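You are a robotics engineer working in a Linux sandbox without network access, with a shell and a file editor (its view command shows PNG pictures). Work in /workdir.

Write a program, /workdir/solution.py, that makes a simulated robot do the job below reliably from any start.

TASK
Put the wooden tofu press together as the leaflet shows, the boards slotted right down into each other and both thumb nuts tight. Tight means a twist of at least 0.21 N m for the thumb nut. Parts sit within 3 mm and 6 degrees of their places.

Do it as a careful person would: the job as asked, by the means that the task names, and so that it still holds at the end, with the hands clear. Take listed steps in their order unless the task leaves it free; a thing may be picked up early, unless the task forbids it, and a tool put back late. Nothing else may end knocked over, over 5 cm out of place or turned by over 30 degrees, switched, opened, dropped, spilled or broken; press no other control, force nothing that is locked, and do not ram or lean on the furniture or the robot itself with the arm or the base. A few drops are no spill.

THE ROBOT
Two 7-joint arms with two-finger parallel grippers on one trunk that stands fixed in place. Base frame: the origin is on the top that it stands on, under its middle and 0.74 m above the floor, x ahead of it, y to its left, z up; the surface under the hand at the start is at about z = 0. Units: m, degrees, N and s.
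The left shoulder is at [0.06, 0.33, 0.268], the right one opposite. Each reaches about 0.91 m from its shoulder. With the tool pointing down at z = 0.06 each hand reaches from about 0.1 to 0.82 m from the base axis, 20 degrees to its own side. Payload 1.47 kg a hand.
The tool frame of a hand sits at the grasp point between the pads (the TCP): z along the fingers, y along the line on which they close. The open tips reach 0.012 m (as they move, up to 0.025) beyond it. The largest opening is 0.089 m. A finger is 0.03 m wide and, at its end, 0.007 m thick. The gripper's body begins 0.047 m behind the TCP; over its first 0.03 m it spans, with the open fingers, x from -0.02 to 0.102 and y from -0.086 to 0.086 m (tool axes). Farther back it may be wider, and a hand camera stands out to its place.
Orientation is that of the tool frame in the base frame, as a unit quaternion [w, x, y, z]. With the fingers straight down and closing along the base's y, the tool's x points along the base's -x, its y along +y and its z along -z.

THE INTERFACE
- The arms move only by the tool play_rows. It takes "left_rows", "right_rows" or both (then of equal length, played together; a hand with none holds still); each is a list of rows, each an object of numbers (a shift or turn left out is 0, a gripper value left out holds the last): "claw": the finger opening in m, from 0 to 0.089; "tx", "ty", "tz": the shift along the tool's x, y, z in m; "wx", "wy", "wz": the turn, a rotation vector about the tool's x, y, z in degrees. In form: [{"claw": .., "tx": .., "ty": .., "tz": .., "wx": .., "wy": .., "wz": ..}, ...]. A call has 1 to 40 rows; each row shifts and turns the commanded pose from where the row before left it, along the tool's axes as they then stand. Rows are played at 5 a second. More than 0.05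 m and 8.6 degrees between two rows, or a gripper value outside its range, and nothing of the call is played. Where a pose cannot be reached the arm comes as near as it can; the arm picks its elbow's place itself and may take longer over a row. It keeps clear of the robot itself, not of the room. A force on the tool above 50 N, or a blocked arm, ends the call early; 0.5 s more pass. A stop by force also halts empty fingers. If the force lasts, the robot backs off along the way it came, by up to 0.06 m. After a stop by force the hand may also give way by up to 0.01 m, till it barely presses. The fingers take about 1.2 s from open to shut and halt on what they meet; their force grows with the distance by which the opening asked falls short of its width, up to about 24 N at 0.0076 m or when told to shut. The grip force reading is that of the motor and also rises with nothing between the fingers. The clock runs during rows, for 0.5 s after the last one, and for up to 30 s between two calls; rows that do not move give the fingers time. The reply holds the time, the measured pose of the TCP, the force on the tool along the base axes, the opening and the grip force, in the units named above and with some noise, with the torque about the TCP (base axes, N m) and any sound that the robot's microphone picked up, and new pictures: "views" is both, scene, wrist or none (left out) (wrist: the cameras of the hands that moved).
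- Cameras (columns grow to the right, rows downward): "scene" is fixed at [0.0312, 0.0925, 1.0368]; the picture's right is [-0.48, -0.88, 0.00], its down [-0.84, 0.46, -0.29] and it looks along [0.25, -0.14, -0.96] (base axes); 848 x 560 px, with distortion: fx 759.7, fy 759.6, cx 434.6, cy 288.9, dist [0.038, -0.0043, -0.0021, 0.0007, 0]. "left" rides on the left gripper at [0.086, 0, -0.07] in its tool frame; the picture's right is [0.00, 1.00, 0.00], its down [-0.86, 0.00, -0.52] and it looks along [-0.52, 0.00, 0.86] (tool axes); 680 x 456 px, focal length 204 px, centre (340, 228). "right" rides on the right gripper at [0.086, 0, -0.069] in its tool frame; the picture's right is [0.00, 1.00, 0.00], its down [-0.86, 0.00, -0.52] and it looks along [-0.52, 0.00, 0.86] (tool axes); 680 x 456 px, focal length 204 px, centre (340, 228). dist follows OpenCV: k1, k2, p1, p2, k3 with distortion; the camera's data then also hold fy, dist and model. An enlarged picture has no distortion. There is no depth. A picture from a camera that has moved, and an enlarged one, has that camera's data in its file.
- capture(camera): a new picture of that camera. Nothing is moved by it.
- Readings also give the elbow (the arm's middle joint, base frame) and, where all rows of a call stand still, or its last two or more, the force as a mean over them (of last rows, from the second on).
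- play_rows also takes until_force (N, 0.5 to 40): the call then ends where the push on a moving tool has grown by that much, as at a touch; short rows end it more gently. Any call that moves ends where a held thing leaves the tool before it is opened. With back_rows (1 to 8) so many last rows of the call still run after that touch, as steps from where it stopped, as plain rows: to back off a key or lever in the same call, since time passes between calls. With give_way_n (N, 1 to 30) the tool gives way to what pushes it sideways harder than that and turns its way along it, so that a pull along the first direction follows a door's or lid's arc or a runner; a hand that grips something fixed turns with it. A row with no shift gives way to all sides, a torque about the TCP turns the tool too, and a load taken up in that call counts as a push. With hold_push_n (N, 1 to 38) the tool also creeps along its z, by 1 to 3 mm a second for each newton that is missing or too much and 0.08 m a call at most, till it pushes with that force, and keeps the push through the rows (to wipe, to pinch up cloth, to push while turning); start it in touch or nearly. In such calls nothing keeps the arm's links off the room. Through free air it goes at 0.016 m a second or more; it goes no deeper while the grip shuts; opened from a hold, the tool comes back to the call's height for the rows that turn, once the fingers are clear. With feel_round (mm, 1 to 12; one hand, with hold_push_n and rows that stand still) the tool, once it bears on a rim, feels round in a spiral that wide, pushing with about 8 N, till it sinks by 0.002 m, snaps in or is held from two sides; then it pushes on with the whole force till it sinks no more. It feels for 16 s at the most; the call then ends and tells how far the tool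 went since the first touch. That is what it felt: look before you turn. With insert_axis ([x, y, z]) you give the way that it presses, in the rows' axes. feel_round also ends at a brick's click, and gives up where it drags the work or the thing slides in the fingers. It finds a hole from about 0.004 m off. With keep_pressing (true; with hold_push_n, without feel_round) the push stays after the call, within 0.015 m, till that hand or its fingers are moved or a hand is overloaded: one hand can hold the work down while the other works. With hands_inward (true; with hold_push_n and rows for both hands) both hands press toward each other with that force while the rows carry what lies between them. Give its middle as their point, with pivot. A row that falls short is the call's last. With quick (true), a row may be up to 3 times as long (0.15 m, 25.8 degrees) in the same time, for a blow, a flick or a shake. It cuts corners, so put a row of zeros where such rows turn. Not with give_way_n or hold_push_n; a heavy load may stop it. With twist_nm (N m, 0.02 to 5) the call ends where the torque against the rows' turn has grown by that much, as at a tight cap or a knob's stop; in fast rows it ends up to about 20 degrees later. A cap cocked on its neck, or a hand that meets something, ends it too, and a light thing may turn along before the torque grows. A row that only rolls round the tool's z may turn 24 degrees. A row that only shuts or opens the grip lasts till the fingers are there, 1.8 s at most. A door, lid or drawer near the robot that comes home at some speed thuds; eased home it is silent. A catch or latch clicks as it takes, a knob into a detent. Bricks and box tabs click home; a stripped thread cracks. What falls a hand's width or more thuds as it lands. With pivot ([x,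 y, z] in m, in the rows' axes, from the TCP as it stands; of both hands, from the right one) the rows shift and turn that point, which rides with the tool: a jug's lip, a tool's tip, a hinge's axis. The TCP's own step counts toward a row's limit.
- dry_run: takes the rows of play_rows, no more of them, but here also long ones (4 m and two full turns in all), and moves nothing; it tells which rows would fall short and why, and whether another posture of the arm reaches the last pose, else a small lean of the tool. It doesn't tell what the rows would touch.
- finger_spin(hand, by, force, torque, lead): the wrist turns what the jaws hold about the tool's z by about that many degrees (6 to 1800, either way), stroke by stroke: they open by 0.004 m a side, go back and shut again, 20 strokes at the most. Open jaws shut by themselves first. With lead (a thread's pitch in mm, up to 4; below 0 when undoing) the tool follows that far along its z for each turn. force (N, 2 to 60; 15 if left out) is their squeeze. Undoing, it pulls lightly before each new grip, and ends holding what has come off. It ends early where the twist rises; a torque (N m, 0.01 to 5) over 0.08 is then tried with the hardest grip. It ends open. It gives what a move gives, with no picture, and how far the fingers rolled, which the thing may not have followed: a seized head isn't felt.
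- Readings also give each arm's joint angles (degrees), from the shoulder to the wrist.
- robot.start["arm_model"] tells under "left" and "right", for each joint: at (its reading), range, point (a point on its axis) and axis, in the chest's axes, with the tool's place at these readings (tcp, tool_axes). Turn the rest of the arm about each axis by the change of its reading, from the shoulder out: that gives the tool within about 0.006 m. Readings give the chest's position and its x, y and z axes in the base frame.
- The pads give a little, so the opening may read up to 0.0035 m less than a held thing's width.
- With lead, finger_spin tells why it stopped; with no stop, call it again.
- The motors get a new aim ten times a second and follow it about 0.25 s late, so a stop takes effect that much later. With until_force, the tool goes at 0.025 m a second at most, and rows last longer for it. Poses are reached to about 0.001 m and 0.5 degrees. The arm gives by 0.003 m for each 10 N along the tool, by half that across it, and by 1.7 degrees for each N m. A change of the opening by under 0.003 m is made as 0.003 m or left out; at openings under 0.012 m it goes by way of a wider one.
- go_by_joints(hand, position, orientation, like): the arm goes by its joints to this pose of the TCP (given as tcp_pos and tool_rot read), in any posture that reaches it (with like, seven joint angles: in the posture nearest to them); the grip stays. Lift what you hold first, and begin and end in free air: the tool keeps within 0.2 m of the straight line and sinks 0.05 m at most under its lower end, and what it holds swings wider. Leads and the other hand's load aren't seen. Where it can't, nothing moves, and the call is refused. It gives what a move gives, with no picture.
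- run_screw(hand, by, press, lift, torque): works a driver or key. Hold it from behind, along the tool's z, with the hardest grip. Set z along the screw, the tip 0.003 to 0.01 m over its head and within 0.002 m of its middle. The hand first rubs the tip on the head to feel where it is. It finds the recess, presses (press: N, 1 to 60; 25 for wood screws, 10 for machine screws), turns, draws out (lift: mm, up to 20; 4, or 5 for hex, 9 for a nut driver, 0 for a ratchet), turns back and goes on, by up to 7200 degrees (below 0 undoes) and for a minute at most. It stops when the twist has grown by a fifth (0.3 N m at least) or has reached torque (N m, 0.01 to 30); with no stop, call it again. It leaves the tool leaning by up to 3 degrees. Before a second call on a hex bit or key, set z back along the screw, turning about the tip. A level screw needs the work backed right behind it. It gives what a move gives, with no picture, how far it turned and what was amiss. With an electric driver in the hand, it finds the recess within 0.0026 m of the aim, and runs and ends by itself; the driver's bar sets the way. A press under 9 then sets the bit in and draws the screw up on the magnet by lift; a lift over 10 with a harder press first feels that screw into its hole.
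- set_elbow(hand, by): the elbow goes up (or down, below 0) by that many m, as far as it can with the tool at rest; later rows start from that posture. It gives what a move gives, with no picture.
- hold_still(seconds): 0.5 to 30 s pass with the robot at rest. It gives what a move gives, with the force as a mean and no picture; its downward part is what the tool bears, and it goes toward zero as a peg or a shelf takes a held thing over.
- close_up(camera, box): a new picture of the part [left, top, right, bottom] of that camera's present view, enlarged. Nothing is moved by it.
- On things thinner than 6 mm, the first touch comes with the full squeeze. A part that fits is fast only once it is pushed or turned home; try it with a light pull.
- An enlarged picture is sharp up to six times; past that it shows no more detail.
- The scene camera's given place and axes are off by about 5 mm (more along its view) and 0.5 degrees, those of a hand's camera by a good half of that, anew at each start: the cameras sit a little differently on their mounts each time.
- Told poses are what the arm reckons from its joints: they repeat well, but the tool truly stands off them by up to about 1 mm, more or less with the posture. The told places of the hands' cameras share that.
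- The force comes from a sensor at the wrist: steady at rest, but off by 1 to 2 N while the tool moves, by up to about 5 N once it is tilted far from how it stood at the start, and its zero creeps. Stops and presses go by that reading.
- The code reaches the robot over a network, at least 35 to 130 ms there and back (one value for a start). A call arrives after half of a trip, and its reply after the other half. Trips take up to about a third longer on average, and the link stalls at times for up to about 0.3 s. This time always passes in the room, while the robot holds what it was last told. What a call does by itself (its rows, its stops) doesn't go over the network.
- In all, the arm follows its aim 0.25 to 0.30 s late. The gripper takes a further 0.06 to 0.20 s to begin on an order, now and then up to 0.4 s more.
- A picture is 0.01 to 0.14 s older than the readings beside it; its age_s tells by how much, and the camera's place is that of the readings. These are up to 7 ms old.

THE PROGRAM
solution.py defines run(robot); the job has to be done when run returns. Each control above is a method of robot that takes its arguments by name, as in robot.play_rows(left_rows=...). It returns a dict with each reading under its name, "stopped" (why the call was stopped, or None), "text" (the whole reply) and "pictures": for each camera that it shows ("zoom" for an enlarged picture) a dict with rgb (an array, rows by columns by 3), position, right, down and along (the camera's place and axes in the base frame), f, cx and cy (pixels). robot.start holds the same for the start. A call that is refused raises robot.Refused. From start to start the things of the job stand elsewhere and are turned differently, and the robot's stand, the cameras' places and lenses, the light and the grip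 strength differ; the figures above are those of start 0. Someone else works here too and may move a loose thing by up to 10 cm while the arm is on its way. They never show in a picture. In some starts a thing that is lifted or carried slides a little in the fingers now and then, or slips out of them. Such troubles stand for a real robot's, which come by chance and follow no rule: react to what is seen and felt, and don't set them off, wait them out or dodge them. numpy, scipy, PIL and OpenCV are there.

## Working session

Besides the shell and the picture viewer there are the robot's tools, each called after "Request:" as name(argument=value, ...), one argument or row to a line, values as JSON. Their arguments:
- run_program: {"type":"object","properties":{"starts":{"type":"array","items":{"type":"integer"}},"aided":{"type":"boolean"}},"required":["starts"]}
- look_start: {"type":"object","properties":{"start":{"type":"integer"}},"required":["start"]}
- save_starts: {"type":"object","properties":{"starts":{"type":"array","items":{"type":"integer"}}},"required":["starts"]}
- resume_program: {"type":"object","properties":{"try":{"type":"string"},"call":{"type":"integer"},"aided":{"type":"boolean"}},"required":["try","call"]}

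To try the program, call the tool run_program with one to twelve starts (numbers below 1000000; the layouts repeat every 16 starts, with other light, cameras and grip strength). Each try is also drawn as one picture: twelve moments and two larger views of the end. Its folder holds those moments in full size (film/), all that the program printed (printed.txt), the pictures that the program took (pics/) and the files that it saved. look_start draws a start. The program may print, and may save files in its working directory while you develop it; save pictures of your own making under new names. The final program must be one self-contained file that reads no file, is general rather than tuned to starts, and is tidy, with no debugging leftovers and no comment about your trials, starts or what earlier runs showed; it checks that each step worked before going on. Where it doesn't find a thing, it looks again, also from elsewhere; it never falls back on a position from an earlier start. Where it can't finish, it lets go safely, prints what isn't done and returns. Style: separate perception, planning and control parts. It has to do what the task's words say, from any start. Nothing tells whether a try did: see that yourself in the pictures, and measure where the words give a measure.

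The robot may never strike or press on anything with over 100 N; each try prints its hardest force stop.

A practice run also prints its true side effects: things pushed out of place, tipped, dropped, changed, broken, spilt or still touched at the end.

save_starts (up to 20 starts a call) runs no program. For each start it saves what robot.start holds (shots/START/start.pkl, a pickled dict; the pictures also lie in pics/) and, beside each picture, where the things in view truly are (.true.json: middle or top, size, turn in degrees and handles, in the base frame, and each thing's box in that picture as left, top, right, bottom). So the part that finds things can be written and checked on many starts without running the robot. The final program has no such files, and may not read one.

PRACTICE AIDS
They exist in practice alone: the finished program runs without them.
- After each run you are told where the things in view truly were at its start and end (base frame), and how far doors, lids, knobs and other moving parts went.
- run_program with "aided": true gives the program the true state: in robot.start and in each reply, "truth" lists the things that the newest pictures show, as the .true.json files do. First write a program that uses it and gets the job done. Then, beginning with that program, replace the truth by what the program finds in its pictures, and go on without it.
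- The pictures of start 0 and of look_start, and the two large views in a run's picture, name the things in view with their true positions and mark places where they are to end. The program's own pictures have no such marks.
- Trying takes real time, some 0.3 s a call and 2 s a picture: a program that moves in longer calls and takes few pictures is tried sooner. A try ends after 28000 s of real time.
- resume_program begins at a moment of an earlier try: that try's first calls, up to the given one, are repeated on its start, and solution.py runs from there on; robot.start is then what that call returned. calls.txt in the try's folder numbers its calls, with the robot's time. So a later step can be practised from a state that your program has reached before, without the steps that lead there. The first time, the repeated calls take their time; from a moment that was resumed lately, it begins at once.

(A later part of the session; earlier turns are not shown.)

```bash
cd /workdir && wc -l src/* && cat src/44_plan.py
```

```text
    21 src/00_head.py
   102 src/10_geometry.py
   156 src/20_shape.py
    26 src/21_room.py
   252 src/22_kit.py
   104 src/24_gripper.py
    71 src/30_view.py
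   127 src/32_fit.py
   129 src/34_find.py
   128 src/36_stray.py
   237 src/38_world.py
    88 src/40_arm.py
    18 src/42_room.py
   416 src/44_plan.py
    77 src/46_choose.py
   201 src/50_hand.py
    64 src/52_crew.py
   330 src/54_handle.py
   100 src/60_job.py
  2647 total
FINGER_SLACK = 14 * MM     # how much wider than the part the fingers come and go
CARRY_LEVEL = 0.18         # the height of a part's foot between its places
PICK_LIFT = 15 * MM        # a part first goes straight up by this much
PICK_HOVER = 60 * MM       # and from there back along the tool, to where the hand has its first close look
PLACE_HOVER = 22 * MM      # how far above its first touch a part is lined up
STEEPEST = 60 * DEG        # the most that a tool leans at a part's place
ARMS_APART = 18 * MM       # the robot keeps its arms this far from each other
HANDOVER_PLACE = (0.3, 0, 0.3)
STROKE = 90 * DEG          # how far the wrist turns a nut at one go
PARKED = np.radians([80, -5, -80, 45, 0, 130, 0])    # upright, with the shoulder's bulge turned to the back
LOOKOUTS = PARKED + np.radians([[0, 0, 0, 0, 0, 0, 0], [0, 0, 22, 0, 0, 0, 0], [0, 0, 0, 25, 0, -15, 0]])


@dataclass(frozen=True, eq=False)
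class Grasp:
    """A part between the fingers; with no width, shut finger tips rest on it."""
    kind: Kind
    width: float
    held: np.ndarray    # the part's pose in the tool's frame
    cost: float = 0.0

    @property
    def opening(self):
        return self.width + FINGER_SLACK if self.width else 0.0

    @property
    def sideways(self):
        """Whether the fingers are on the part's top and foot."""
        return abs(self.held[1, 2]) > 0.7

    def tool_at(self, part):
        return part @ inverse(self.held)


@dataclass
class Way:
    """Tool poses: those that lead in from free air, and those at the goal, where room is tight."""
    aloft: list
    tight: list
    loaded: bool = True    # the part goes along the way too
    cost: float = 0.0


@dataclass
class Reach:
    """The posture from which an arm goes in to a part's pose."""
    cost: float
    posture: np.ndarray
    part: np.ndarray


@dataclass
class Transfer:
    """How one arm takes a thing or, with a shift, slides it over the table."""
    cost: float
    arm: Arm
    thing: Thing
    grasp: Grasp
    pick: Reach
    shift: np.ndarray = None


def leaning_tool(lean, width, x, tip_level):
    """The tool from above that pinches at that x, with the lowest edge of its tips at that level."""
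    tool = DOWN @ pose(turn=(0, lean, 0))
    downhill = -np.sign(tool[2, 0])
    pinch_x = min(abs(lean) / (30 * DEG), 1) * 8 * MM if width else FINGER_HALF_WIDTH
    pinch, lowest = (apply(tool, (downhill * out, 0, tip_reach(width))) for out in (pinch_x, FINGER_HALF_WIDTH))
    return shifted(tool, (x - pinch[0], 0, tip_level - lowest[2]))


@functools.cache
def grasps(kind, holds=()):
    """The ways to grip a part by these holds or by all of its own, the plainest first."""
    options = []
    for hold in holds or kind.holds:
        leans = np.arange(-hold.lean, hold.lean + 1e-6, 10 * DEG if kind.round else 5 * DEG)
        shifts = np.arange(hold.span[0], hold.span[1] + 1e-6, 5 * MM)
        for lean, shift, shallow in itertools.product(leans, np.union1d(-shifts, shifts), (False, True)):
            tool = leaning_tool(lean, hold.width, shift, hold.tip_level + 2.5 * MM * shallow)
            unseen = shift < -kind.footprint[0] / 2    # all of the part lies behind the fingers, as the camera sees it
            cost = hold.cost + abs(lean) / (50 * DEG) + (abs(shift) - hold.span[0]) / 0.06 + 3 * unseen + 2 * shallow
            options.append(Grasp(kind, hold.width, inverse(tool) @ hold.rest, cost))
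    return sorted(options, key=lambda grasp: grasp.cost)


def touches(thing):
    """The ways to set the shut finger tips on a thing's top, at or near its middle."""
    middle, skin = apply(thing.pose, thing.kind.middle), apply(thing.pose, thing.kind.shape.skin(5 * MM))
    top = skin[np.linalg.norm((skin - middle)[:, :2], axis=1) < 10 * MM, 2].max()
    for lean, x, yaw in itertools.product((0, -15, 15, -30, 30, -45, 45), (0, -8 * MM, 8 * MM), range(0, 360, 45)):
        tool = flat(*middle[:2], yaw * DEG) @ leaning_tool(lean * DEG, 0.0, x, top)
        yield Grasp(thing.kind, 0.0, inverse(tool) @ thing.pose, abs(lean) / 50 + abs(x) / 0.02)


def aloft(tool, grasp):
    return raised(tool, max(CARRY_LEVEL - (tool @ grasp.held)[2, 3], 0.02))


def pick_way(source, grasp):
    grip = grasp.tool_at(source)
    lifted = shifted(grip, PICK_LIFT * unit(Z_AXIS - grip[2, 1] * grip[:3, 1]))
    hover = lifted @ pose((0, 0, -PICK_HOVER))
    return Way([aloft(hover, grasp), hover, lifted], [grip])


def look_way(source, grasp):
    top, hover, _ = pick_way(source, grasp).aloft
    return Way([top, hover], [hover], loaded=False)


def handover_way(source, grasp):
    return replace(pick_way(source, grasp), loaded=False)


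def slide_way(source, grasp, shift):
    way = pick_way(source, grasp)
    return Way(way.aloft, [shifted(way.tight[0], share * shift) for share in np.linspace(0, 1, 5)])


def table_way(target, grasp):
    """A hand that would lean far lets its part go tilted, and from just above the table if its tips are lower."""
    tool = grasp.tool_at(target)
    lean = np.arctan2(tool[2, 0], -tool[2, 2])
    tilt = np.clip(abs(lean) - 35 * DEG, 0, 22 * DEG) * (target[2, 2] > 0.9)
    tool = tool @ pose(grasp.held[:3, 3], -np.sign(lean) * tilt * Y_AXIS) @ pose(-grasp.held[:3, 3])
    tool = raised(tool, -apply(tool @ grasp.held, grasp.kind.corners)[:, 2].min())
    fall = np.clip(MM - apply(tool, gripper_shape(round(grasp.opening, 3)).skin(5 * MM))[:, 2].min(), 0, 12 * MM)
    hover = raised(tool, fall + PLACE_HOVER)
    return Way([aloft(hover, grasp), hover], [raised(tool, fall)], cost=fall / 0.01 + tilt / (30 * DEG))


def place_way(target, grasp, step):
    if step.seat is None:
        return table_way(target, grasp)
    hover = raised(grasp.tool_at(target), step.gates[0] + PLACE_HOVER)
    rolls = np.linspace(0, 1.25 * STROKE, 6) if step.screwed else [0.0]
    return Way([aloft(hover, grasp), hover], [grasp.tool_at(target @ flat(0, 0, -roll)) for roll in rolls])


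def filled_in(poses, step):
    """The poses with more between them."""
    filled = [poses[0]]
    for start, end in zip(poses, poses[1:]):
        filled += [between(start, end, share) for share in np.linspace(0, 1, int(distance(start, end) / step) + 2)[1:]]
    return filled


def cheapest(options):
    return min(filter(None, options), key=lambda option: option.cost, default=None)


class Planner:
    """Finds grasps, postures and routes that keep clear of the world and of the robot itself."""

    def __init__(self, arms, world):
        self.arms, self.world = arms, world
        self.feet = np.vstack([FOOT_BALLS + (*arm.shoulder[:2], 0, 0) for arm in arms])
        self.tried = []    # tool poses that have been gone for; a second try prefers another

    @staticmethod
    def strain(arm, postures):
        """The cost of postures that are twisted, near a joint's end, straight at the wrist, or near a stall."""
        twist = np.clip(np.abs(postures[..., [2, 4, 6]]) - (0.3, 0.5, 1.6), 0, None) @ (0.3, 0.15, 0.08)
        ends = shortfall(arm.slack(postures), 20 * DEG) + shortfall(np.abs(postures[..., 5]), 20 * DEG)
        return twist + ends + 10 * sum(shortfall(np.abs(postures - stall).max(-1), 45 * DEG) for stall in arm.stalls)

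    def other(self, arm):
        return self.arms[1 - self.arms.index(arm)]

    def gaps(self, arm, postures, other, room, points):
        """For each posture, the least gap of the links to anything and of the hand to the arm and the other's balls."""
        balls, tools = arm.balls(postures)
        other = other + (0, 0, 0, ARMS_APART)
        moving, hand = balls[:, BALL_LINKS >= 2], as_balls(placed_all(tools, points))
        return np.min([room.gaps(moving[..., :3], moving[..., 3]).min(1), (moving[..., 2] - moving[..., 3]).min(1),
                       ball_gaps(moving, other), ball_gaps(balls[:, BALL_LINKS >= 5], balls[:, BALL_LINKS <= 2]),
                       ball_gaps(hand, np.r_[other, self.feet]), ball_gaps(hand, balls[:, BALL_LINKS <= 3])], 0)

    def tracks(self, arm, postures, poses, room, opening, other_posture, margin):
        """What it costs to lead the tool through the poses from each posture, and the postures at the end."""
        track, keeps_up = arm.follow(postures, filled_in(poses, 0.05))
        other = self.other(arm).balls(other_posture[None])[0][0]
        gaps = self.gaps(arm, track.reshape(-1, 7), other, room, hand_points(opening, 0.025))
        gaps = gaps.reshape(track.shape[:2]).min(1)
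        costs = self.strain(arm, track).max(1) + 1.5 * shortfall(gaps, 0.04)
        costs[~keeps_up | (gaps < margin) | (arm.slack(track).min(1) < 4 * DEG)] = np.inf
        return costs, track[:, -1]

    def posture_for(self, arm, way, room, opening, other_posture=PARKED):
        """The cost and the best posture from which the arm can lead its tool along the way."""
        poses = (way.aloft + way.tight)[::-1]
        postures = arm.solve(poses[0])
        if not len(postures):
            return np.inf, None
        costs, ends = self.tracks(arm, postures, poses, room, opening, other_posture, 6 * MM)
        return costs.min(), ends[costs.argmin()]

    @staticmethod
    def crowding(way, grasp, room, margin=1.5 * MM):
        """The cost of a way for the hand and its part; infinite where either comes within the margin of something."""
        if way.tight[0][2, 2] > -np.cos(STEEPEST):
            return np.inf
        points = hand_points(grasp.opening, 5 * MM)
        points = points[points[:, 2] > -0.135]
        near_tips = points[:, 2] > tip_reach(grasp.opening) - 0.025
        gaps = room.gaps(placed_all(way.tight, points), far=0.012)
        if gaps.min() < margin or (apply(way.tight[0], points)[:, 2] - 8 * MM * ~near_tips).min() < margin - MM:
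            return np.inf
        hand = room.gaps(placed_all(filled_in(way.aloft, 0.03), hand_points(grasp.opening, 8 * MM)), far=0.012).min()
        parts = [tool @ grasp.held for tool in filled_in(way.aloft, 0.015) + way.tight]
        part = room.gaps(placed_all(parts, grasp.kind.shape.skin(8 * MM))).min(1)
        if hand < margin or way.loaded and part.min() < min(margin, part[-len(way.tight)] - MM):
            return np.inf
        return 3 * shortfall(min((gaps + 7 * MM * near_tips).min(), hand), 0.011)

    def ways_in(self, grasp, places, room, make_way, margin=1.5 * MM):
        """For each of the part's poses, (the way's cost, that pose, the way), the cheapest first."""
        options = []
        for part in places:
            way = make_way(part, grasp)
            tries = sum(np.abs(offset(tool, way.tight[0]) / np.repeat([12 * MM, 12 * DEG], 3)).max() < 1
                        for tool in self.tried)
            options.append((self.crowding(way, grasp, room, margin) + tries + way.cost, part, way))
        return sorted(options, key=lambda option: option[0])

    def reach(self, arm, grasp, options, room, other_posture=PARKED):
        """The cheapest of the ways in for one arm, if it has one."""
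        best = None
        for crowding, part, way in options:
            if crowding + 0.05 >= (best.cost if best else np.inf):
                break
            cost, posture = self.posture_for(arm, way, room, grasp.opening, other_posture)
            cost += crowding + max(0.0, -arm.side * part[1, 3])
            if cost < (best.cost if best else np.inf):
                best = Reach(cost, posture, part)
        return best

    def placing(self, arm, grasp, step, target):
        """How the arm sets down the part that it holds, if it can."""
        if not step.accepts(grasp.held):
            return None
        room, make_way = Room(self.world.solids()), functools.partial(place_way, step=step)
        options = self.ways_in(grasp, ways_round(target, step.kind.turns), room, make_way, 0.0)
        return self.reach(arm, grasp, options, room)

    def transfer(self, thing, step, target):
        """The best way to take the thing from where it is to the target."""
        room, best = Room(self.world.solids(thing)), None
        sources, targets = (ways_round(place, thing.kind.turns) for place in (thing.pose, target))
        for grasp in grasps(thing.kind, step.holds):
            bound = best.cost - grasp.cost - 0.1 if best else np.inf
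            if bound < 0.15:
                break
            picks = self.ways_in(grasp, sources, room, pick_way)
            if picks[0][0] >= bound:
                continue
            places = self.ways_in(grasp, targets, room, functools.partial(place_way, step=step))
            for arm in self.arms if picks[0][0] + places[0][0] < bound else []:
                pick = self.reach(arm, grasp, picks, room)
                place = pick and self.reach(arm, grasp, places, room)
                if place:
                    best = cheapest([best, Transfer(grasp.cost + pick.cost + place.cost, arm, thing, grasp, pick)])
        return best

    def picks(self, thing, source, holds=(), most=np.inf, make_way=pick_way):
        """Ways to take the thing up from a source, by grasps that cost that much at most, the plainest first."""
        room = Room(self.world.solids(thing))
        for grasp in itertools.takewhile(lambda grasp: grasp.cost < most, grasps(thing.kind, holds)):
            options = self.ways_in(grasp, ways_round(source, thing.kind.turns), room, make_way)
            for arm in self.arms:
                pick = self.reach(arm, grasp, options, room)
                if pick:
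                    yield Transfer(grasp.cost + pick.cost, arm, thing, grasp, pick)

    def closer_look(self, thing):
        """A way to take the thing that is only known to be free as far as the first close look."""
        return cheapest(itertools.islice(self.picks(thing, thing.pose, make_way=look_way), 12))

    def still_free(self, transfer, way, posture, other_posture):
        """Whether an arm that has come near a thing can go on along the way, now that this is known exactly."""
        room, grasp = Room(self.world.solids(transfer.thing)), transfer.grasp
        poses = [transfer.arm.forward(posture[None])[0][0], *way.tight]
        costs, _ = self.tracks(transfer.arm, posture[None], poses, room, grasp.opening, other_posture, 4.5 * MM)
        return np.isfinite(costs[0] + self.crowding(way, grasp, room, 0.0))

    def taking_over(self, arm, grasp, posture):
        """How the other arm takes the part that this one holds out in that posture, if it can."""
        tool, taker = arm.forward(posture[None])[0][0], self.other(arm)
        thing, best = Thing(grasp.kind, tool @ grasp.held), None
        room = Room(self.world.solids() + [(gripper_shape(round(grasp.opening, 3), True), tool)])
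        for other in grasps(grasp.kind, grasp.kind.holds[:1]):
            if other.held[2, 2] < -np.cos(DEG):
                options = self.ways_in(other, ways_round(thing.pose, 2), room, handover_way, 8 * MM)
                pick = self.reach(taker, other, options, room, posture)
                best = cheapest([best, pick and Transfer(other.cost + pick.cost, taker, thing, other, pick)])
        return best

    def holding_out(self, arm, grasp):
        """The posture in which the arm offers a part that it holds sideways; the two tools will meet in a V."""
        tools = [pose(HANDOVER_PLACE, (-arm.side * 45 * DEG, 0, 0)) @ way for way in ways_round(DOWN, 2)]
        tool = max(tools, key=lambda tool: (tool @ grasp.held)[2, 2])
        way = Way([tool, tool @ pose((0, 0, -PICK_HOVER))], [tool])
        cost, posture = self.posture_for(arm, way, Room(self.world.solids()), grasp.opening)
        return posture if np.isfinite(cost) and self.taking_over(arm, grasp, posture) else None

    def sideways_pick(self, thing):
        """The way to take up a thing that lies on its side, so that the other hand can take it over."""
        picks = self.picks(thing, thing.pose, thing.kind.side_holds) if thing.kind.side_holds else ()
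        return next((pick for pick in sorted(itertools.islice(picks, 60), key=lambda pick: pick.cost)
                     if self.holding_out(pick.arm, pick.grasp) is not None), None)

    def room_to_slide(self, thing, shift):
        """The cost of taking the thing up after it has been slid by that shift; infinite if something is in the way."""
        sweep = apply(thing.pose, thing.kind.shape.skin(8 * MM)) + np.linspace(0, shift, 9)[:, None]
        gaps = np.minimum(Room(self.world.solids(thing)).gaps(sweep).min(1), ball_gaps(as_balls(sweep), self.feet))
        if gaps.min() < min(3 * MM, gaps[0] - MM):
            return np.inf
        holds, cost = thing.kind.holds_for(thing.pose), 8 * np.linalg.norm(shift)
        if not holds:
            return cost
        pick = next(self.picks(thing, shifted(thing.pose, shift), holds, holds[0].cost + 0.3), None)
        return cost + pick.cost if pick else np.inf

    def slide(self, thing):
        """How a thing that no grasp gets at is slid to where there is room, or into a pose that has a hold."""
        would_tip = apply(thing.pose, thing.kind.corners)[:, 2].max() > 0.04
        if thing.kind.soft or (would_tip and thing.kind.holds_for(thing.pose)):
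            return None
        shifts = [length * way for length in (0.04, 0.07, 0.11) for way in circle(12)]
        room, costs = Room(self.world.solids(thing)), np.array([self.room_to_slide(thing, shift) for shift in shifts])
        for shift in [shifts[i] for i in np.argsort(costs)[:5] if np.isfinite(costs[i])]:
            best = None
            for grasp, arm in itertools.product(touches(thing), self.arms):
                options = self.ways_in(grasp, [thing.pose], room, functools.partial(slide_way, shift=shift), 5 * MM)
                reach = self.reach(arm, grasp, options, room)
                best = cheapest([best, reach and Transfer(grasp.cost + reach.cost, arm, thing, grasp, reach, shift)])
            if best:
                return best
        return None

    def free_places(self, kind, target, rests=None):
        """Free places on the table for a part, upright or in the given rests, the handiest for a target first."""
        ample = 0.12 if rests else 0.04    # a toppled part needs room for a hand that leans
        rests = rests or [flat(0, 0, yaw * DEG) for yaw in ((0,) if kind.round else (0, 90, 45, -45))]
        spots = np.mgrid[0.15:0.46:0.025, -0.55:0.5:0.025, 0.005:0.006].reshape(3, -1).T
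        room, needed, skin = Room(self.world.solids()), kind.footprint[0] / 2 + 0.02, kind.shape.skin(8 * MM)
        spare = room.gaps(spots, far=needed + ample) - needed
        bearings = spots[:, :2] - np.where(spots[:, 1:2] > 0, *(arm.shoulder[:2] for arm in self.arms))
        stretch = np.linalg.norm(bearings, axis=1)
        costs = np.abs(stretch - 0.33) + 0.3 * np.linalg.norm(spots - target[:3, 3], axis=1) - 3 * spare + (spare < 0)
        costs[(spare < -kind.footprint[0] / 2) | (stretch < 0.2)] = np.inf
        chosen = []
        for i in np.argsort(costs)[:np.isfinite(costs).sum()]:
            if len(chosen) < 6 and all(np.linalg.norm(spots[i] - spot) > 0.07 for spot in chosen):
                places = [flat(*spots[i, :2], np.arctan2(*bearings[i, ::-1])) @ rest for rest in rests]
                places = [place for place in places if room.gaps(apply(place, skin)).min() > 0.015]
                chosen += [spots[i]] * bool(places)
                yield from places

    def lying_places(self, kind, lay):
        """The free places near a pose, with the part tilted as in that pose."""
        rest = shifted(lay, -np.r_[apply(lay, kind.middle)[:2], apply(lay, kind.corners)[:, 2].min()])
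        return self.free_places(kind, lay, [way @ rest for way in ways_round(pose(), 8)])

    def route(self, arm, start, goal, other_posture, points):
        """Postures to pass through on a free way between two postures, if there is one.

        The points cover the hand and its load, in the tool's frame.
        """
        room, other = Room(self.world.solids()), self.other(arm).all_balls(other_posture)

        def gaps(postures):
            hand = placed_all(arm.forward(postures)[0], points)
            return np.min([self.gaps(arm, postures, other, room, points), room.gaps(hand).min(1),
                           hand[..., 2].min(1) - 0.13], 0)

        @functools.cache
        def free(i, j):
            span = np.abs(nodes[j] - nodes[i]).max()
            shares = np.linspace(0, 1, int(span / (4 * DEG)) + 2)
            wanted = np.full(len(shares), 0.02)
            for node, way in ((i, shares * span), (j, (1 - shares) * span)):
                if node < 2:
                    wanted = np.minimum(wanted, ends[node] - 3 * MM + 0.015 * way)
            return (gaps(nodes[i] + np.outer(shares, nodes[j] - nodes[i])) > wanted).all()

        ends, detours = gaps(np.array([start, goal])), self.detours(arm, start, goal)
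        nodes = np.r_[[start, goal], detours[gaps(detours) > 0.025]]
        lengths = np.linalg.norm((nodes[:, None] - nodes) * (1, 1, 1, 1, 0.5, 0.5, 0.2), axis=2) + 0.2
        for _ in range(500):
            previous, route = dijkstra(lengths, indices=1, return_predecessors=True)[1], [0]
            if previous[0] < 0:
                break
            while route[-1] != 1:
                route.append(previous[route[-1]])
            blocked = next((leg for leg in zip(route, route[1:]) if not free(*sorted(leg))), None)
            if not blocked:
                return list(nodes[route[1:]])
            lengths[blocked], lengths[blocked[::-1]] = 0, 0
        return None

    @staticmethod
    def detours(arm, start, goal):
        """Postures that may help to get round something: higher up, further out, parked, and some near those."""
        detours = [PARKED, start, goal]
        for posture in (start, goal, (start + goal) / 2):
            tool = arm.forward(posture[None])[0][0]
            inward = unit((0.3, 0.1 * arm.side, tool[2, 3]) - tool[:3, 3])
            for shift in (0.08 * Z_AXIS, 0.18 * Z_AXIS, 0.08 * (inward + Z_AXIS), 0.16 * inward + 0.08 * Z_AXIS):
                track, keeps_up = arm.follow(posture[None], filled_in([tool, shifted(tool, shift)], 0.06))
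                detours += [track[0, -1]] if keeps_up[0] else []
        detours = np.array([np.r_[detour[:6], end[6]] for detour in detours for end in (start, goal)])
        strays = np.repeat(detours, 2, 0) + np.random.default_rng(0).normal(0, 15 * DEG, (2 * len(detours), 7))
        detours = np.r_[detours, strays]
        return detours[arm.slack(detours) > 4 * DEG]
```

```bash
cd /workdir && cat src/42_room.py && cat dev/t12.py && cat dev/plan_test.py
```

```text
def ball_gaps(first, second):
    """For each of a batch of sets of balls, the least gap to the balls of a second set."""
    a, b = first[..., :3], second[..., :3]
    squares = (a ** 2).sum(-1)[..., None] + (b ** 2).sum(-1)[..., None, :] - 2 * a @ b.mT
    return (np.sqrt(np.maximum(squares, 0)) - first[..., 3:] - second[..., None, :, 3]).min((-1, -2))


def as_balls(points):
    return np.concatenate([points, np.zeros_like(points[..., :1])], -1)


def hand_points(opening, spacing):
    return gripper_shape(round(opening, 3), True).skin(spacing)


def shortfall(have, wanted):
    """A cost that rises from zero to one as a margin shrinks to nothing."""
    return np.clip(1 - have / wanted, 0, None) ** 2
exec(open('/workdir/dev/R.py').read())
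arms=arms_of(8); arm=arms[1]; P=Planner(arms,None); other=arms[0].balls(PARKED[None])[0][0]
tr=[l.split() for l in open('runs/037_start72/track.txt')]
Q=np.array([t[2:9] for t in tr if 525<int(t[0])<610 and t[1]=='right'],float); print(np.degrees(Q[:12]).round())
balls,tools=arm.balls(Q); moving,hand=balls[:,BALL_LINKS>=2],as_balls(placed_all(tools,hand_points(.045,.025)))
print(tools[5,:3,3])
for n,g in dict(links_other=ball_gaps(moving,other),own=ball_gaps(balls[:,BALL_LINKS>=5],balls[:,BALL_LINKS<=2]),hand_other=ball_gaps(hand,other),feet=ball_gaps(hand,P.feet),hand_own=ball_gaps(hand,balls[:,BALL_LINKS<=3]),mast=Room([(MAST,np.eye(4))]).gaps(moving[...,:3],moving[...,3]).min(1)).items(): print(n,(g.min()/MM).round(1))
w=world_from(full_truth(8)); print(w.base.pose[:3,3],yaw_of(w.base.pose)/DEG); 
for dx in (0,.003,.006):
  for st in STEPS[-4:]:
    w2=w.up_to(st); w2.base=Thing(BASE,shifted(w.base.pose,(dx,dx,0))); P=Planner(arms,w2); g=grasps(st.kind,st.holds)[0]
    print(dx,st.kind.name,w2.seat_of(st)[:2,3],[(r:=P.placing(a,g,st,w2.seat_of(st))) and round(r.cost,1) for a in arms])
exec(open('dev/S.py').read())
for i in map(int,sys.argv[1:]):
    s=pickle.load(open(f'shots/{i}/start.pkl','rb')); w=world_from(full_truth(i)); chest=pose(s['chest position']); T0=time.time()
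    if i!=11:
        wide,til=scan(i); w2=World(w.walls,Shape()); Survey(wide,til).update(w2,[st.kind for st in STEPS],[]); w=w2
    arms=[Arm(s['arm_model'][h],chest) for h in('left','right')]; P=Planner(arms,w); out=[]; C=Chooser(P)
    for _ in range(20):
        if not w.steps_left: break
        st=w.steps_left[0]; t0=time.time(); o=''; tg=w.seat_of(st)
        tr=C.making_way() or C.for_step(st)
        if not tr:
            out.append('%s NONE %.0fs'%(st.kind.name[:5],time.time()-t0)); w.loose.remove(w.loose_ones(st.kind)[0]); w.built.append(Thing(st.kind,st.seat)); continue
        if tr.shift is not None:
            out.append('SLIDE %s %s c%.1f'%(st.kind.name[:5],tr.shift.round(3),tr.cost)); tr.thing.pose=shifted(tr.thing.pose,tr.shift); continue
        w.loose.remove(tr.thing); g=tr.grasp; k=g.kind
        pts=np.r_[hand_points(g.width,.018),apply(g.held,k.shape.skin(.012))]
        r1=P.route(tr.arm,PARKED,tr.pick.posture,PARKED,hand_points(g.opening,.018)); pl=k is st.kind and P.placing(tr.arm,g,st,tg)
        if not pl:
            pl=next(filter(None,(P.placing(tr.arm,g,Step(k,None),p) for p in C.stopovers(k))),None); o='ASIDE %s->%s '%(tr.thing.pose[:2,3].round(2),pl and pl.part[:2,3].round(2))
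        if not pl: print(i,out,o,k.name,tr.cost,tr.thing.pose[:3,3],"NO PLACE"); break
        r2=P.route(tr.arm,tr.pick.posture,pl.posture,PARKED,pts)
        if o or not r1 or not r2 or tr.cost>3 or time.time()-t0>15: out.append(o+'%s %s c%.1f/%.1f r%s%s %.0fs'%(k.name[:5],'L' if tr.arm.side>0 else 'R',tr.cost,g.cost,len(r1) if r1 else 'X',len(r2) if r2 else 'X',time.time()-t0))
        if o: w.loose.append(Thing(k,pl.part))
        else: w.built.append(Thing(st.kind,st.seat))
    print(i,' | '.join(out),'total %.0fs'%(time.time()-T0),flush=True)
```

```bash
cd /workdir && cat src/54_handle.py && cat src/21_room.py src/40_arm.py
```

```text
GUARD = 6.0    # newtons at which a move that should be free stops


class Taker:
    """Picks a part up, or slides it over the table."""

    SLIDING_PUSH = 6.0    # N
    MOST_PULL = 9.0

    def __init__(self, crew, transfer):
        self.crew, self.world, self.transfer = crew, crew.world, transfer
        self.hand = crew.hand_of(transfer.arm)
        self.thing, self.kind, self.grasp = transfer.thing, transfer.thing.kind, transfer.grasp

    def way_in(self, doubt):
        """Look at the part, and give the way to it as it lies now."""
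        fit = sight_loose(self.hand, self.world, self.thing, doubt)
        if fit.support < 0.5 or fit.quality < 0.45:
            self.world.misses.append(self.thing.pose)
            raise Setback(f"the {self.kind.name} is not where it was")
        self.world.correct(self.thing, fit.pose)
        as_planned = fit.pose @ flat(0, 0, offset(fit.pose, self.transfer.pick.part)[5])
        for place in [fit.pose] + [as_planned] * self.kind.round:    # the pads can turn a round part
            way = pick_way(place, self.grasp)
            if self.crew.planner.still_free(self.transfer, way, self.hand.posture, self.crew.other(self.hand).posture):
                return way
        self.hand.rise()
        raise Misfit(f"there is no room to grip the {self.kind.name} that way")

    def come_near(self):
        """Bring the hand to just above the part; gives the way on from there."""
        hand, pick = self.hand, self.transfer.pick
        way = pick_way(pick.part, self.grasp)
        self.crew.planner.tried.append(way.tight[0])
        hand.set_opening(self.grasp.opening)
        self.crew.travel(hand, pick.posture)
        self.thing.pose = pick.part
        hand.go(way.aloft[1], until_force=GUARD)
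        way = self.way_in(5 * MM)
        hand.go(*way.aloft[1:], step=0.005, until_force=GUARD)
        return way

    def grip(self):
        """Shut the fingers, which centre the part and square it between them."""
        hand, planned = self.hand, self.grasp.held
        hand.set_opening(self.grasp.width - 1.5 * MM if self.kind.soft else 0.0)
        hand.play([{}])
        seen = inverse(hand.tool) @ self.thing.pose
        hand.taken = pose(np.where(Y_AXIS, planned[:3, 3], seen[:3, 3]),
                          turn_of(seen @ inverse(planned)) * Y_AXIS) @ pose(turn=planned[:3, :3])
        hand.load, hand.lay = replace(self.grasp, held=hand.taken), self.thing.pose
        hand.check_load()
        self.world.loose.remove(self.thing)

    def take_hold(self):
        hand = self.hand
        hand.go(self.come_near().tight[0], step=0.004, until_force=GUARD)
        way = self.way_in(2 * MM)
        if distance(hand.tool, way.tight[0]) > 1.2 * MM:
            hand.ease_to(way.tight[0], until_force=GUARD)
        self.grip()

    def take(self):
        hand = self.hand
        self.take_hold()
        top, hover, lifted = pick_way(hand.part, hand.load).aloft
        if not hand.move(lifted, step=0.005, until_force=self.MOST_PULL):
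            hand.check_load()
            hand.let_go(self.grasp.opening)
            raise Setback(f"the {self.kind.name} does not come free")
        hand.go(hover, top)
        watch_load(hand, self.world, [hand.look_at(apply(hand.part, self.kind.corners))])

    def slide(self):
        hand, shift = self.hand, self.transfer.shift
        hand.move(raised(self.come_near().tight[0], -4 * MM), step=0.002, until_force=3)
        if not hand.stopped:
            raise Setback(f"the finger tips do not meet the {self.kind.name}")
        pushing, start = {"hold_push_n": self.SLIDING_PUSH, "insert_axis": hand.downward}, hand.tool
        hand.play([{}] * 5, **pushing)
        hand.move(shifted(hand.tool, shift), step=0.003, **pushing)
        self.thing.pose = shifted(self.thing.pose, (hand.tool - start)[:3, 3] * (1, 1, 0))
        hand.rise()


def watch_load(hand, world, views):
    """See how the hand holds its part now; it is taken to have slid only if that fits clearly better."""
    load = hand.load
    fit, slid = sight_held(hand, world, views, hand.taken, 0.5 * MM), sight_held(hand, world, views, load.held, 6 * MM)
    if slid.quality > fit.quality + 0.12 and slid.support > fit.support:
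        fit, hand.taken = slid, inverse(hand.tool) @ slid.pose
    if fit.support < 0.35 and load.kind.soft:
        hand.load = None
        raise Setback(f"the {load.kind.name} is not between the fingers")
    hand.load = replace(load, held=inverse(hand.tool) @ fit.pose)


def hand_over(crew, giver, posture):
    """Hold the part out in that posture, and let the other hand take it by its top."""
    crew.travel(giver, posture)
    watch_load(giver, crew.world, [giver.look_at(apply(giver.part, giver.load.kind.corners))])
    transfer = crew.planner.taking_over(giver.arm, giver.load, giver.posture)
    if not transfer:
        raise Setback(f"the other hand does not get at the {giver.load.kind.name}")
    crew.world.loose.append(transfer.thing)
    Taker(crew, transfer).take_hold()
    giver.let_go(giver.load.opening)
    giver.go(giver.tool @ pose((0, 0, -0.11)), step=0.01, until_force=GUARD)


def set_down(crew, hand, reach):
    """Set the hand's part down on the table."""
    crew.travel(hand, reach.posture)
    watch_load(hand, crew.world, [hand.look_at(apply(hand.part, hand.load.kind.corners))])
    grasp = hand.load
    way = table_way(reach.part, grasp)
    hand.go(*way.aloft, until_force=GUARD)
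    hand.move(raised(way.tight[0], -3 * MM), step=0.002, until_force=3)
    hand.check_load()
    crew.world.loose.append(Thing(grasp.kind, reach.part))
    hand.let_go(grasp.opening)
    hand.go(*pick_way(hand.tool @ grasp.held, grasp).aloft[::-1], step=0.01)


class Fitter:
    """Builds the hand's part into the press."""

    ABOVE = 4 * MM         # how far above a gate a part is lined up
    IN_LINE = 0.5 * MM
    HOME = 2.5 * MM
    FIRM = 8.0             # N; a part that bears this push can feel for its way in
    ASIDES = np.array([(0, 0), (0, 0), (1, 0), (-1, 0), (0, 1), (0, -1), (2, 0), (-2, 0)])

    def __init__(self, crew, hand, step, reach):
        self.crew, self.world, self.hand, self.step, self.kind = crew, crew.world, hand, step, step.kind
        self.posture = reach.posture
        self.seat = flat(*step.seat[:2, 3], yaw_of(inverse(self.world.base.pose) @ reach.part), step.seat[2, 3])

    @property
    def target(self):
        return self.world.base.pose @ self.seat

    @property
    def height(self):
        """How far the held part is above its seat."""
        return self.hand.part[2, 3] - self.target[2, 3]

    def watch_base(self, views, doubt, blockers=()):
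        fit = sight_base(self.hand, self.world, views, blockers, doubt)
        if fit.support < 0.45 or fit.weakest < 0.15:
            raise Setback("the base is not where it was")
        self.world.base.pose = flat(*fit.pose[:2, 3], yaw_of(fit.pose), fit.pose[2, 3])

    def look(self, points):
        """A view of the whole base and a closer one of the points."""
        return [self.hand.look_at(apply(self.world.base.pose, BASE.corners)), self.hand.look_at(points)]

    def measure(self):
        """See how the held part stands to the base."""
        hand, corners = self.hand, self.kind.corners
        mouth = apply(raised(self.target, min(self.step.gates[0], self.height)), corners * (1, 1, 0))
        views = self.look(np.r_[apply(hand.part, corners), mouth])
        watch_load(hand, self.world, views)
        self.watch_base(views, 2 * MM)
        if self.kind.round:
            self.seat = flat(*self.seat[:2, 3], yaw_of(inverse(self.world.base.pose) @ hand.part), self.seat[2, 3])

    def line_up(self, height, aside):
        """Bring the part to that height above its seat, as nearly as the arm's play allows."""
        hand, goal = self.hand, self.target @ pose((*aside, height))
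        for _ in range(6):
            miss = apply(hand.part, self.kind.corners) - apply(goal, self.kind.corners)
            if np.hypot(*miss[:, :2].T).max() < self.IN_LINE and np.abs(miss[:, 2]).max() < 1.5 * MM:
                break
            hand.ease_to(hand.load.tool_at(goal), until_force=GUARD)
            hand.check_load()

    def lower(self, height):
        """Go straight down to that height above the seat, or till the part meets something, and look."""
        hand = self.hand
        hand.move(raised(hand.tool, height - self.height), step=1.5 * MM, until_force=self.step.push)
        hand.check_load()
        self.measure()

    def approach(self):
        hand = self.hand
        self.crew.travel(hand, self.posture)
        views = [hand.look_at(apply(self.world.base.pose, BASE.corners), 15 * MM)]
        self.watch_base(views, 6 * MM)
        way = place_way(self.target, hand.load, self.step)
        self.crew.planner.tried.append(way.tight[0])
        if np.isinf(Planner.crowding(way, hand.load, Room(self.world.solids()), -0.5 * MM)):
            raise Setback(f"there is no room to set the {self.kind.name} in")
        hand.go(*way.aloft, until_force=GUARD)
        self.measure()

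    def pass_gate(self, gate, aside):
        """Lead the part through a gate, on to just above the next one or to its seat; tells whether it got through."""
        step = self.step
        then = max([other + self.ABOVE for other in step.gates if other < gate], default=-3 * MM)
        enough = gate - step.entry if step.entry and then < 0 else max(then, 0) + self.HOME
        self.line_up(gate + self.ABOVE, aside)
        self.lower(then)
        if self.height > enough and step.push >= self.FIRM:
            self.hand.feel_round(step.push)
            self.lower(then)
        return self.height < enough

    def insert(self):
        """Lead the part through its gates; where it sticks, back off and try again a little to one side."""
        gates = list(self.step.gates)
        self.line_up(gates[0] + self.ABOVE, (0, 0))
        self.measure()
        for aside in self.ASIDES * self.step.play:
            while gates and self.pass_gate(gates[0], aside):
                gates.pop(0)
            if not gates:
                return
            self.hand.go(raised(self.hand.tool, gates[0] + self.ABOVE - self.height), step=0.003)
        raise Setback(f"the {self.kind.name} does not go in")

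    def press_home(self):
        """Press on the part's top with the finger tips, on either side in turn; tells whether it is felt to be home."""
        hand, top, felt = self.hand, self.kind.corners[:, 2].max(), []
        hand.set_opening(0.0)
        points = apply(hand.tool, hand_points(0.0, 3 * MM))
        tips = shifted(hand.tool, -points[points[:, 2] < points[:, 2].min() + MM].mean(0))
        for x in np.array([-1, 1, -1, 1, -1]) * 23 * MM:
            home = shifted(tips, apply(self.target, (x, 0, top)))
            above = raised(home, self.step.gates[-1] + 10 * MM)
            hand.go(above, step=0.01, until_force=GUARD)
            hand.move(raised(home, -5 * MM), step=0.002, until_force=12)
            felt.append(abs(hand.tool[2, 3] - home[2, 3]) < self.HOME)
            hand.go(above, step=0.01)
            if felt[-2:] == [True, True]:
                return True
        return False

    def looks_right(self):
        """Look at how the part sits; a nut, which has been felt to be tight, gets the benefit of the doubt."""
        views = self.look(apply(self.target, self.kind.corners))
        self.watch_base(views, 2 * MM, [(self.kind.shape, self.target)])
        fit = sight_seated(self.hand, self.world, views, self.kind, self.target)
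        miss = apply(fit.pose, self.kind.corners) - apply(self.target, self.kind.corners)
        return miss[:, 2].max() < 3 * MM if fit.support > 0.6 else self.step.screwed

    def finish(self):
        """Screw the held part home if it is a nut, let go, and see to it that the part sits right."""
        hand, opening = self.hand, self.hand.load.opening
        home = self.height < self.HOME or self.kind.round
        if self.step.screwed:
            Screwer(hand, self.target).screw_home()
        hand.let_go(opening)
        hand.go(raised(hand.tool, self.step.gates[0] + PLACE_HOVER), step=0.005, until_force=GUARD)
        if not (home and self.looks_right()) and (self.kind.round or not (self.press_home() or self.looks_right())):
            raise Setback(f"the {self.kind.name} does not sit right")
        self.world.built.append(Thing(self.kind, self.seat))
        hand.rise()

    def build_in(self):
        self.approach()
        self.insert()
        self.finish()

    def take_over(self, transfer):
        """Go on with a part that is in its place already, but perhaps not home."""
        Taker(self.crew, transfer).take_hold()
        self.measure()
        if not self.step.screwed:
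            self.lower(-3 * MM)
        self.finish()


class Screwer:
    """Runs the hand's nut, which rests on its thread, down to its seat and tightens it."""

    PUSH = 5.0         # N; keeps the base from turning along, and takes little from the grip
    TIGHT = 0.21       # N m
    AMPLE = 0.32
    OPEN = 40 * MM

    def __init__(self, hand, seat):
        self.hand = hand
        self.start = flat(*seat[:2, 3], yaw_of(hand.tool) - np.pi, hand.load.tool_at(seat)[2, 3]) @ DOWN

    def turn_back(self):
        hand = self.hand
        hand.roll(offset(hand.tool, self.start)[5], [{"claw": self.OPEN}])
        if distance(hand.tool, self.start) > MM:
            hand.ease_to(self.start)

    def brisk_stroke(self):
        """Tells whether the nut turned freely."""
        free = self.hand.roll(STROKE, [{"claw": 0.0}], twist_nm=0.12)
        self.turn_back()
        return free

    def slow_stroke(self):
        """Turn till the torque is ample or the pads ride up over the nut's lobes; gives the torque that it bore."""
        hand, step, window = self.hand, 2.5 * DEG, 4
        at_rest, twists = hand.mean_twist(5), []
        hand.set_opening(0.0)
        narrowest = hand.opening
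        hand.play([{}] * 4, hold_push_n=self.PUSH)
        while len(twists) * step < STROKE:
            hand.play([{"wz": step / DEG}, {}], hold_push_n=self.PUSH)
            twists.append(hand.twist - at_rest)
            narrowest = min(narrowest, hand.opening)
            borne = np.convolve(twists, np.ones(window) / window)
            slipping = narrowest < NUT.holds[0].width + 0.3 * MM and hand.opening > narrowest + 0.7 * MM
            if slipping or borne.max() > self.AMPLE or (borne > 0.15).sum() * step > 50 * DEG:
                break
        self.turn_back()
        return borne.max()

    def screw_home(self):
        hand = self.hand
        hand.play_all([{"wz": STROKE / DEG / 12, "tz": 0.1 * MM}] * 12, twist_nm=0.15)
        hand.load = None
        self.turn_back()
        resisted = 0
        for _ in range(45):
            if resisted or not self.brisk_stroke():
                borne = self.slow_stroke()
                resisted += borne > 0.15
                if borne > self.TIGHT + 0.03 or (resisted > 2 and borne > self.TIGHT):
                    return
                if resisted > 4:
                    break
        raise Setback("the thumb nut does not get tight")
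FAR = 0.05    # gaps are not told apart beyond this


class Room:
    """Convex solids in the base frame, to be kept clear of."""

    def __init__(self, things):
        self.solids = []
        for shape, place in things:
            for planes, corners in zip(shape.planes, shape.corners):
                normals, corners = planes[:, :3] @ place[:3, :3].T, apply(place, corners)
                self.solids.append((normals, planes[:, 3] + normals @ place[:3, 3], corners.min(0), corners.max(0)))

    def gaps(self, points, radii=0.0, far=FAR):
        """The gap between each ball and the nearest solid."""
        centres = points.reshape(-1, 3)
        reach = far + np.max(radii)
        gaps = np.full(len(centres), reach)
        least, most = centres.min(0) - reach, centres.max(0) + reach
        for normals, offsets, low, high in self.solids:
            if (low < most).all() and (high > least).all():
                near = ((centres > low - reach) & (centres < high + reach)).all(1)
                gaps[near] = np.minimum(gaps[near], (centres[near] @ normals.T - offsets).max(1))
        return np.minimum(gaps.reshape(points.shape[:-1]) - radii, far)


# =============================================================================
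# Planning
# =============================================================================


class Arm:
    """The kinematics of one arm. Postures come in batches, one to a row."""

    TURN_WEIGHT = 0.3    # metres that count as much as a radian
    ELBOW_SEEDS = [(0, -0.3), *itertools.product((-1.7, -1.2, -0.7, -0.3, 0.3, 0.7, 1.2, 1.7), (-0.7, 0.4))]

    def __init__(self, model, chest):
        self.low, self.high = np.radians(model["range"]).T
        self.points = apply(chest, model["point"])
        self.axes = unit(model["axis"]) @ chest[:3, :3].T
        self.tool = chest @ pose(model["tcp"], squared_up(np.transpose(model["tool_axes"])))
        self.tool, self.points, self.axes, _ = (part[0] for part in self.forward(-np.radians([model["at"]])))
        self.shoulder = self.points[0]
        self.side = np.sign(self.shoulder[1])
        self.stalls = []    # postures from which the robot would not go on
        self.ball_centres = self.shoulder + LINK_BALLS[:, :3] * (1, -self.side, 1)

    def forward(self, postures):
        """The tool's poses, the joints' points and axes, and how each link has moved from the zero posture."""
        count = len(postures)
        turns = Rotation.from_rotvec((postures[..., None] * self.axes).reshape(-1, 3))
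        turns = turns.as_matrix().reshape(count, 7, 3, 3)
        links = np.tile(np.eye(4), (count, 8, 1, 1))
        points, axes = np.empty((2, count, 7, 3))
        for joint, (point, axis) in enumerate(zip(self.points, self.axes)):
            before, after = links[:, joint], links[:, joint + 1]
            points[:, joint] = before[:, :3, :3] @ point + before[:, :3, 3]
            axes[:, joint] = before[:, :3, :3] @ axis
            after[:, :3, :3] = before[:, :3, :3] @ turns[:, joint]
            after[:, :3, 3] = points[:, joint] - after[:, :3, :3] @ point
        return links[:, 7] @ self.tool, points, axes, links

    def toward(self, postures, goal, damping):
        """The smallest joint moves that take the tool to the goal, and how far off it is now."""
        tools, points, axes, _ = self.forward(postures)
        slopes = np.concatenate([np.cross(axes, tools[:, None, :3, 3] - points), axes * self.TURN_WEIGHT], 2)
        turns = Rotation.from_matrix(goal[:3, :3] @ tools[:, :3, :3].mT).as_rotvec()
        errors = np.c_[goal[:3, 3] - tools[:, :3, 3], self.TURN_WEIGHT * turns]
        moves = (slopes @ np.linalg.solve(slopes.mT @ slopes + damping * np.eye(6), errors[..., None]))[..., 0]
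        return moves / np.maximum(1, np.abs(moves).max(1, keepdims=True) / 0.4), np.linalg.norm(errors, axis=1)

    def solve(self, goal):
        """A variety of postures that put the tool at the goal."""
        way = goal[:3, 3] - 0.2 * goal[:3, 2] - self.shoulder
        bearing = np.arctan2(way[1], way[0]) * self.axes[0, 2]
        postures = np.array([(wrapped(bearing + swing), pitch, -swing, 2.0, 0.0, 1.2, roll)
                             for swing, pitch in self.ELBOW_SEEDS for roll in (-2.2, 0, 2.2)])
        for _ in range(30):
            moves, errors = self.toward(postures, goal, 3e-4)
            postures = np.clip(postures + moves, self.low + 0.1, self.high - 0.1)
        postures = postures[errors < MM]
        return postures[np.unique(np.rint(postures / 0.25), axis=0, return_index=True)[1]]

    def follow(self, postures, goals):
        """The postures that the arm takes as its tool is led through the goals, and which keep up."""
        track, keeps_up = [], np.ones(len(postures), bool)
        for goal in goals:
            for _ in range(4):
                moves, errors = self.toward(postures, goal, 1e-5)
                postures = postures + moves
            keeps_up &= errors < MM
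            track.append(postures)
        return np.stack(track, 1), keeps_up

    def slack(self, postures):
        """How far the joint nearest to its end is from it."""
        return np.minimum(postures - self.low, self.high - postures).min(-1)

    def balls(self, postures):
        """The link balls (x, y, z, radius) in each posture, and the tool's poses."""
        tools, _, _, links = self.forward(postures)
        frames = links[:, BALL_LINKS]
        centres = (frames[..., :3, :3] @ self.ball_centres[..., None])[..., 0] + frames[..., :3, 3]
        return np.concatenate([centres, np.broadcast_to(LINK_BALLS[:, 3:], (*centres.shape[:2], 1))], 2), tools

    def all_balls(self, posture):
        """Balls round the whole arm and its hand."""
        balls, tools = self.balls(posture[None])
        return np.r_[balls[0], np.c_[apply(tools[0], HAND_BALLS[:, :3]), HAND_BALLS[:, 3]]]

    def apart(self, first, second):
        """How far any part of the arm is from itself in two postures."""
        return np.linalg.norm(self.all_balls(first) - self.all_balls(second), axis=1).max()
```

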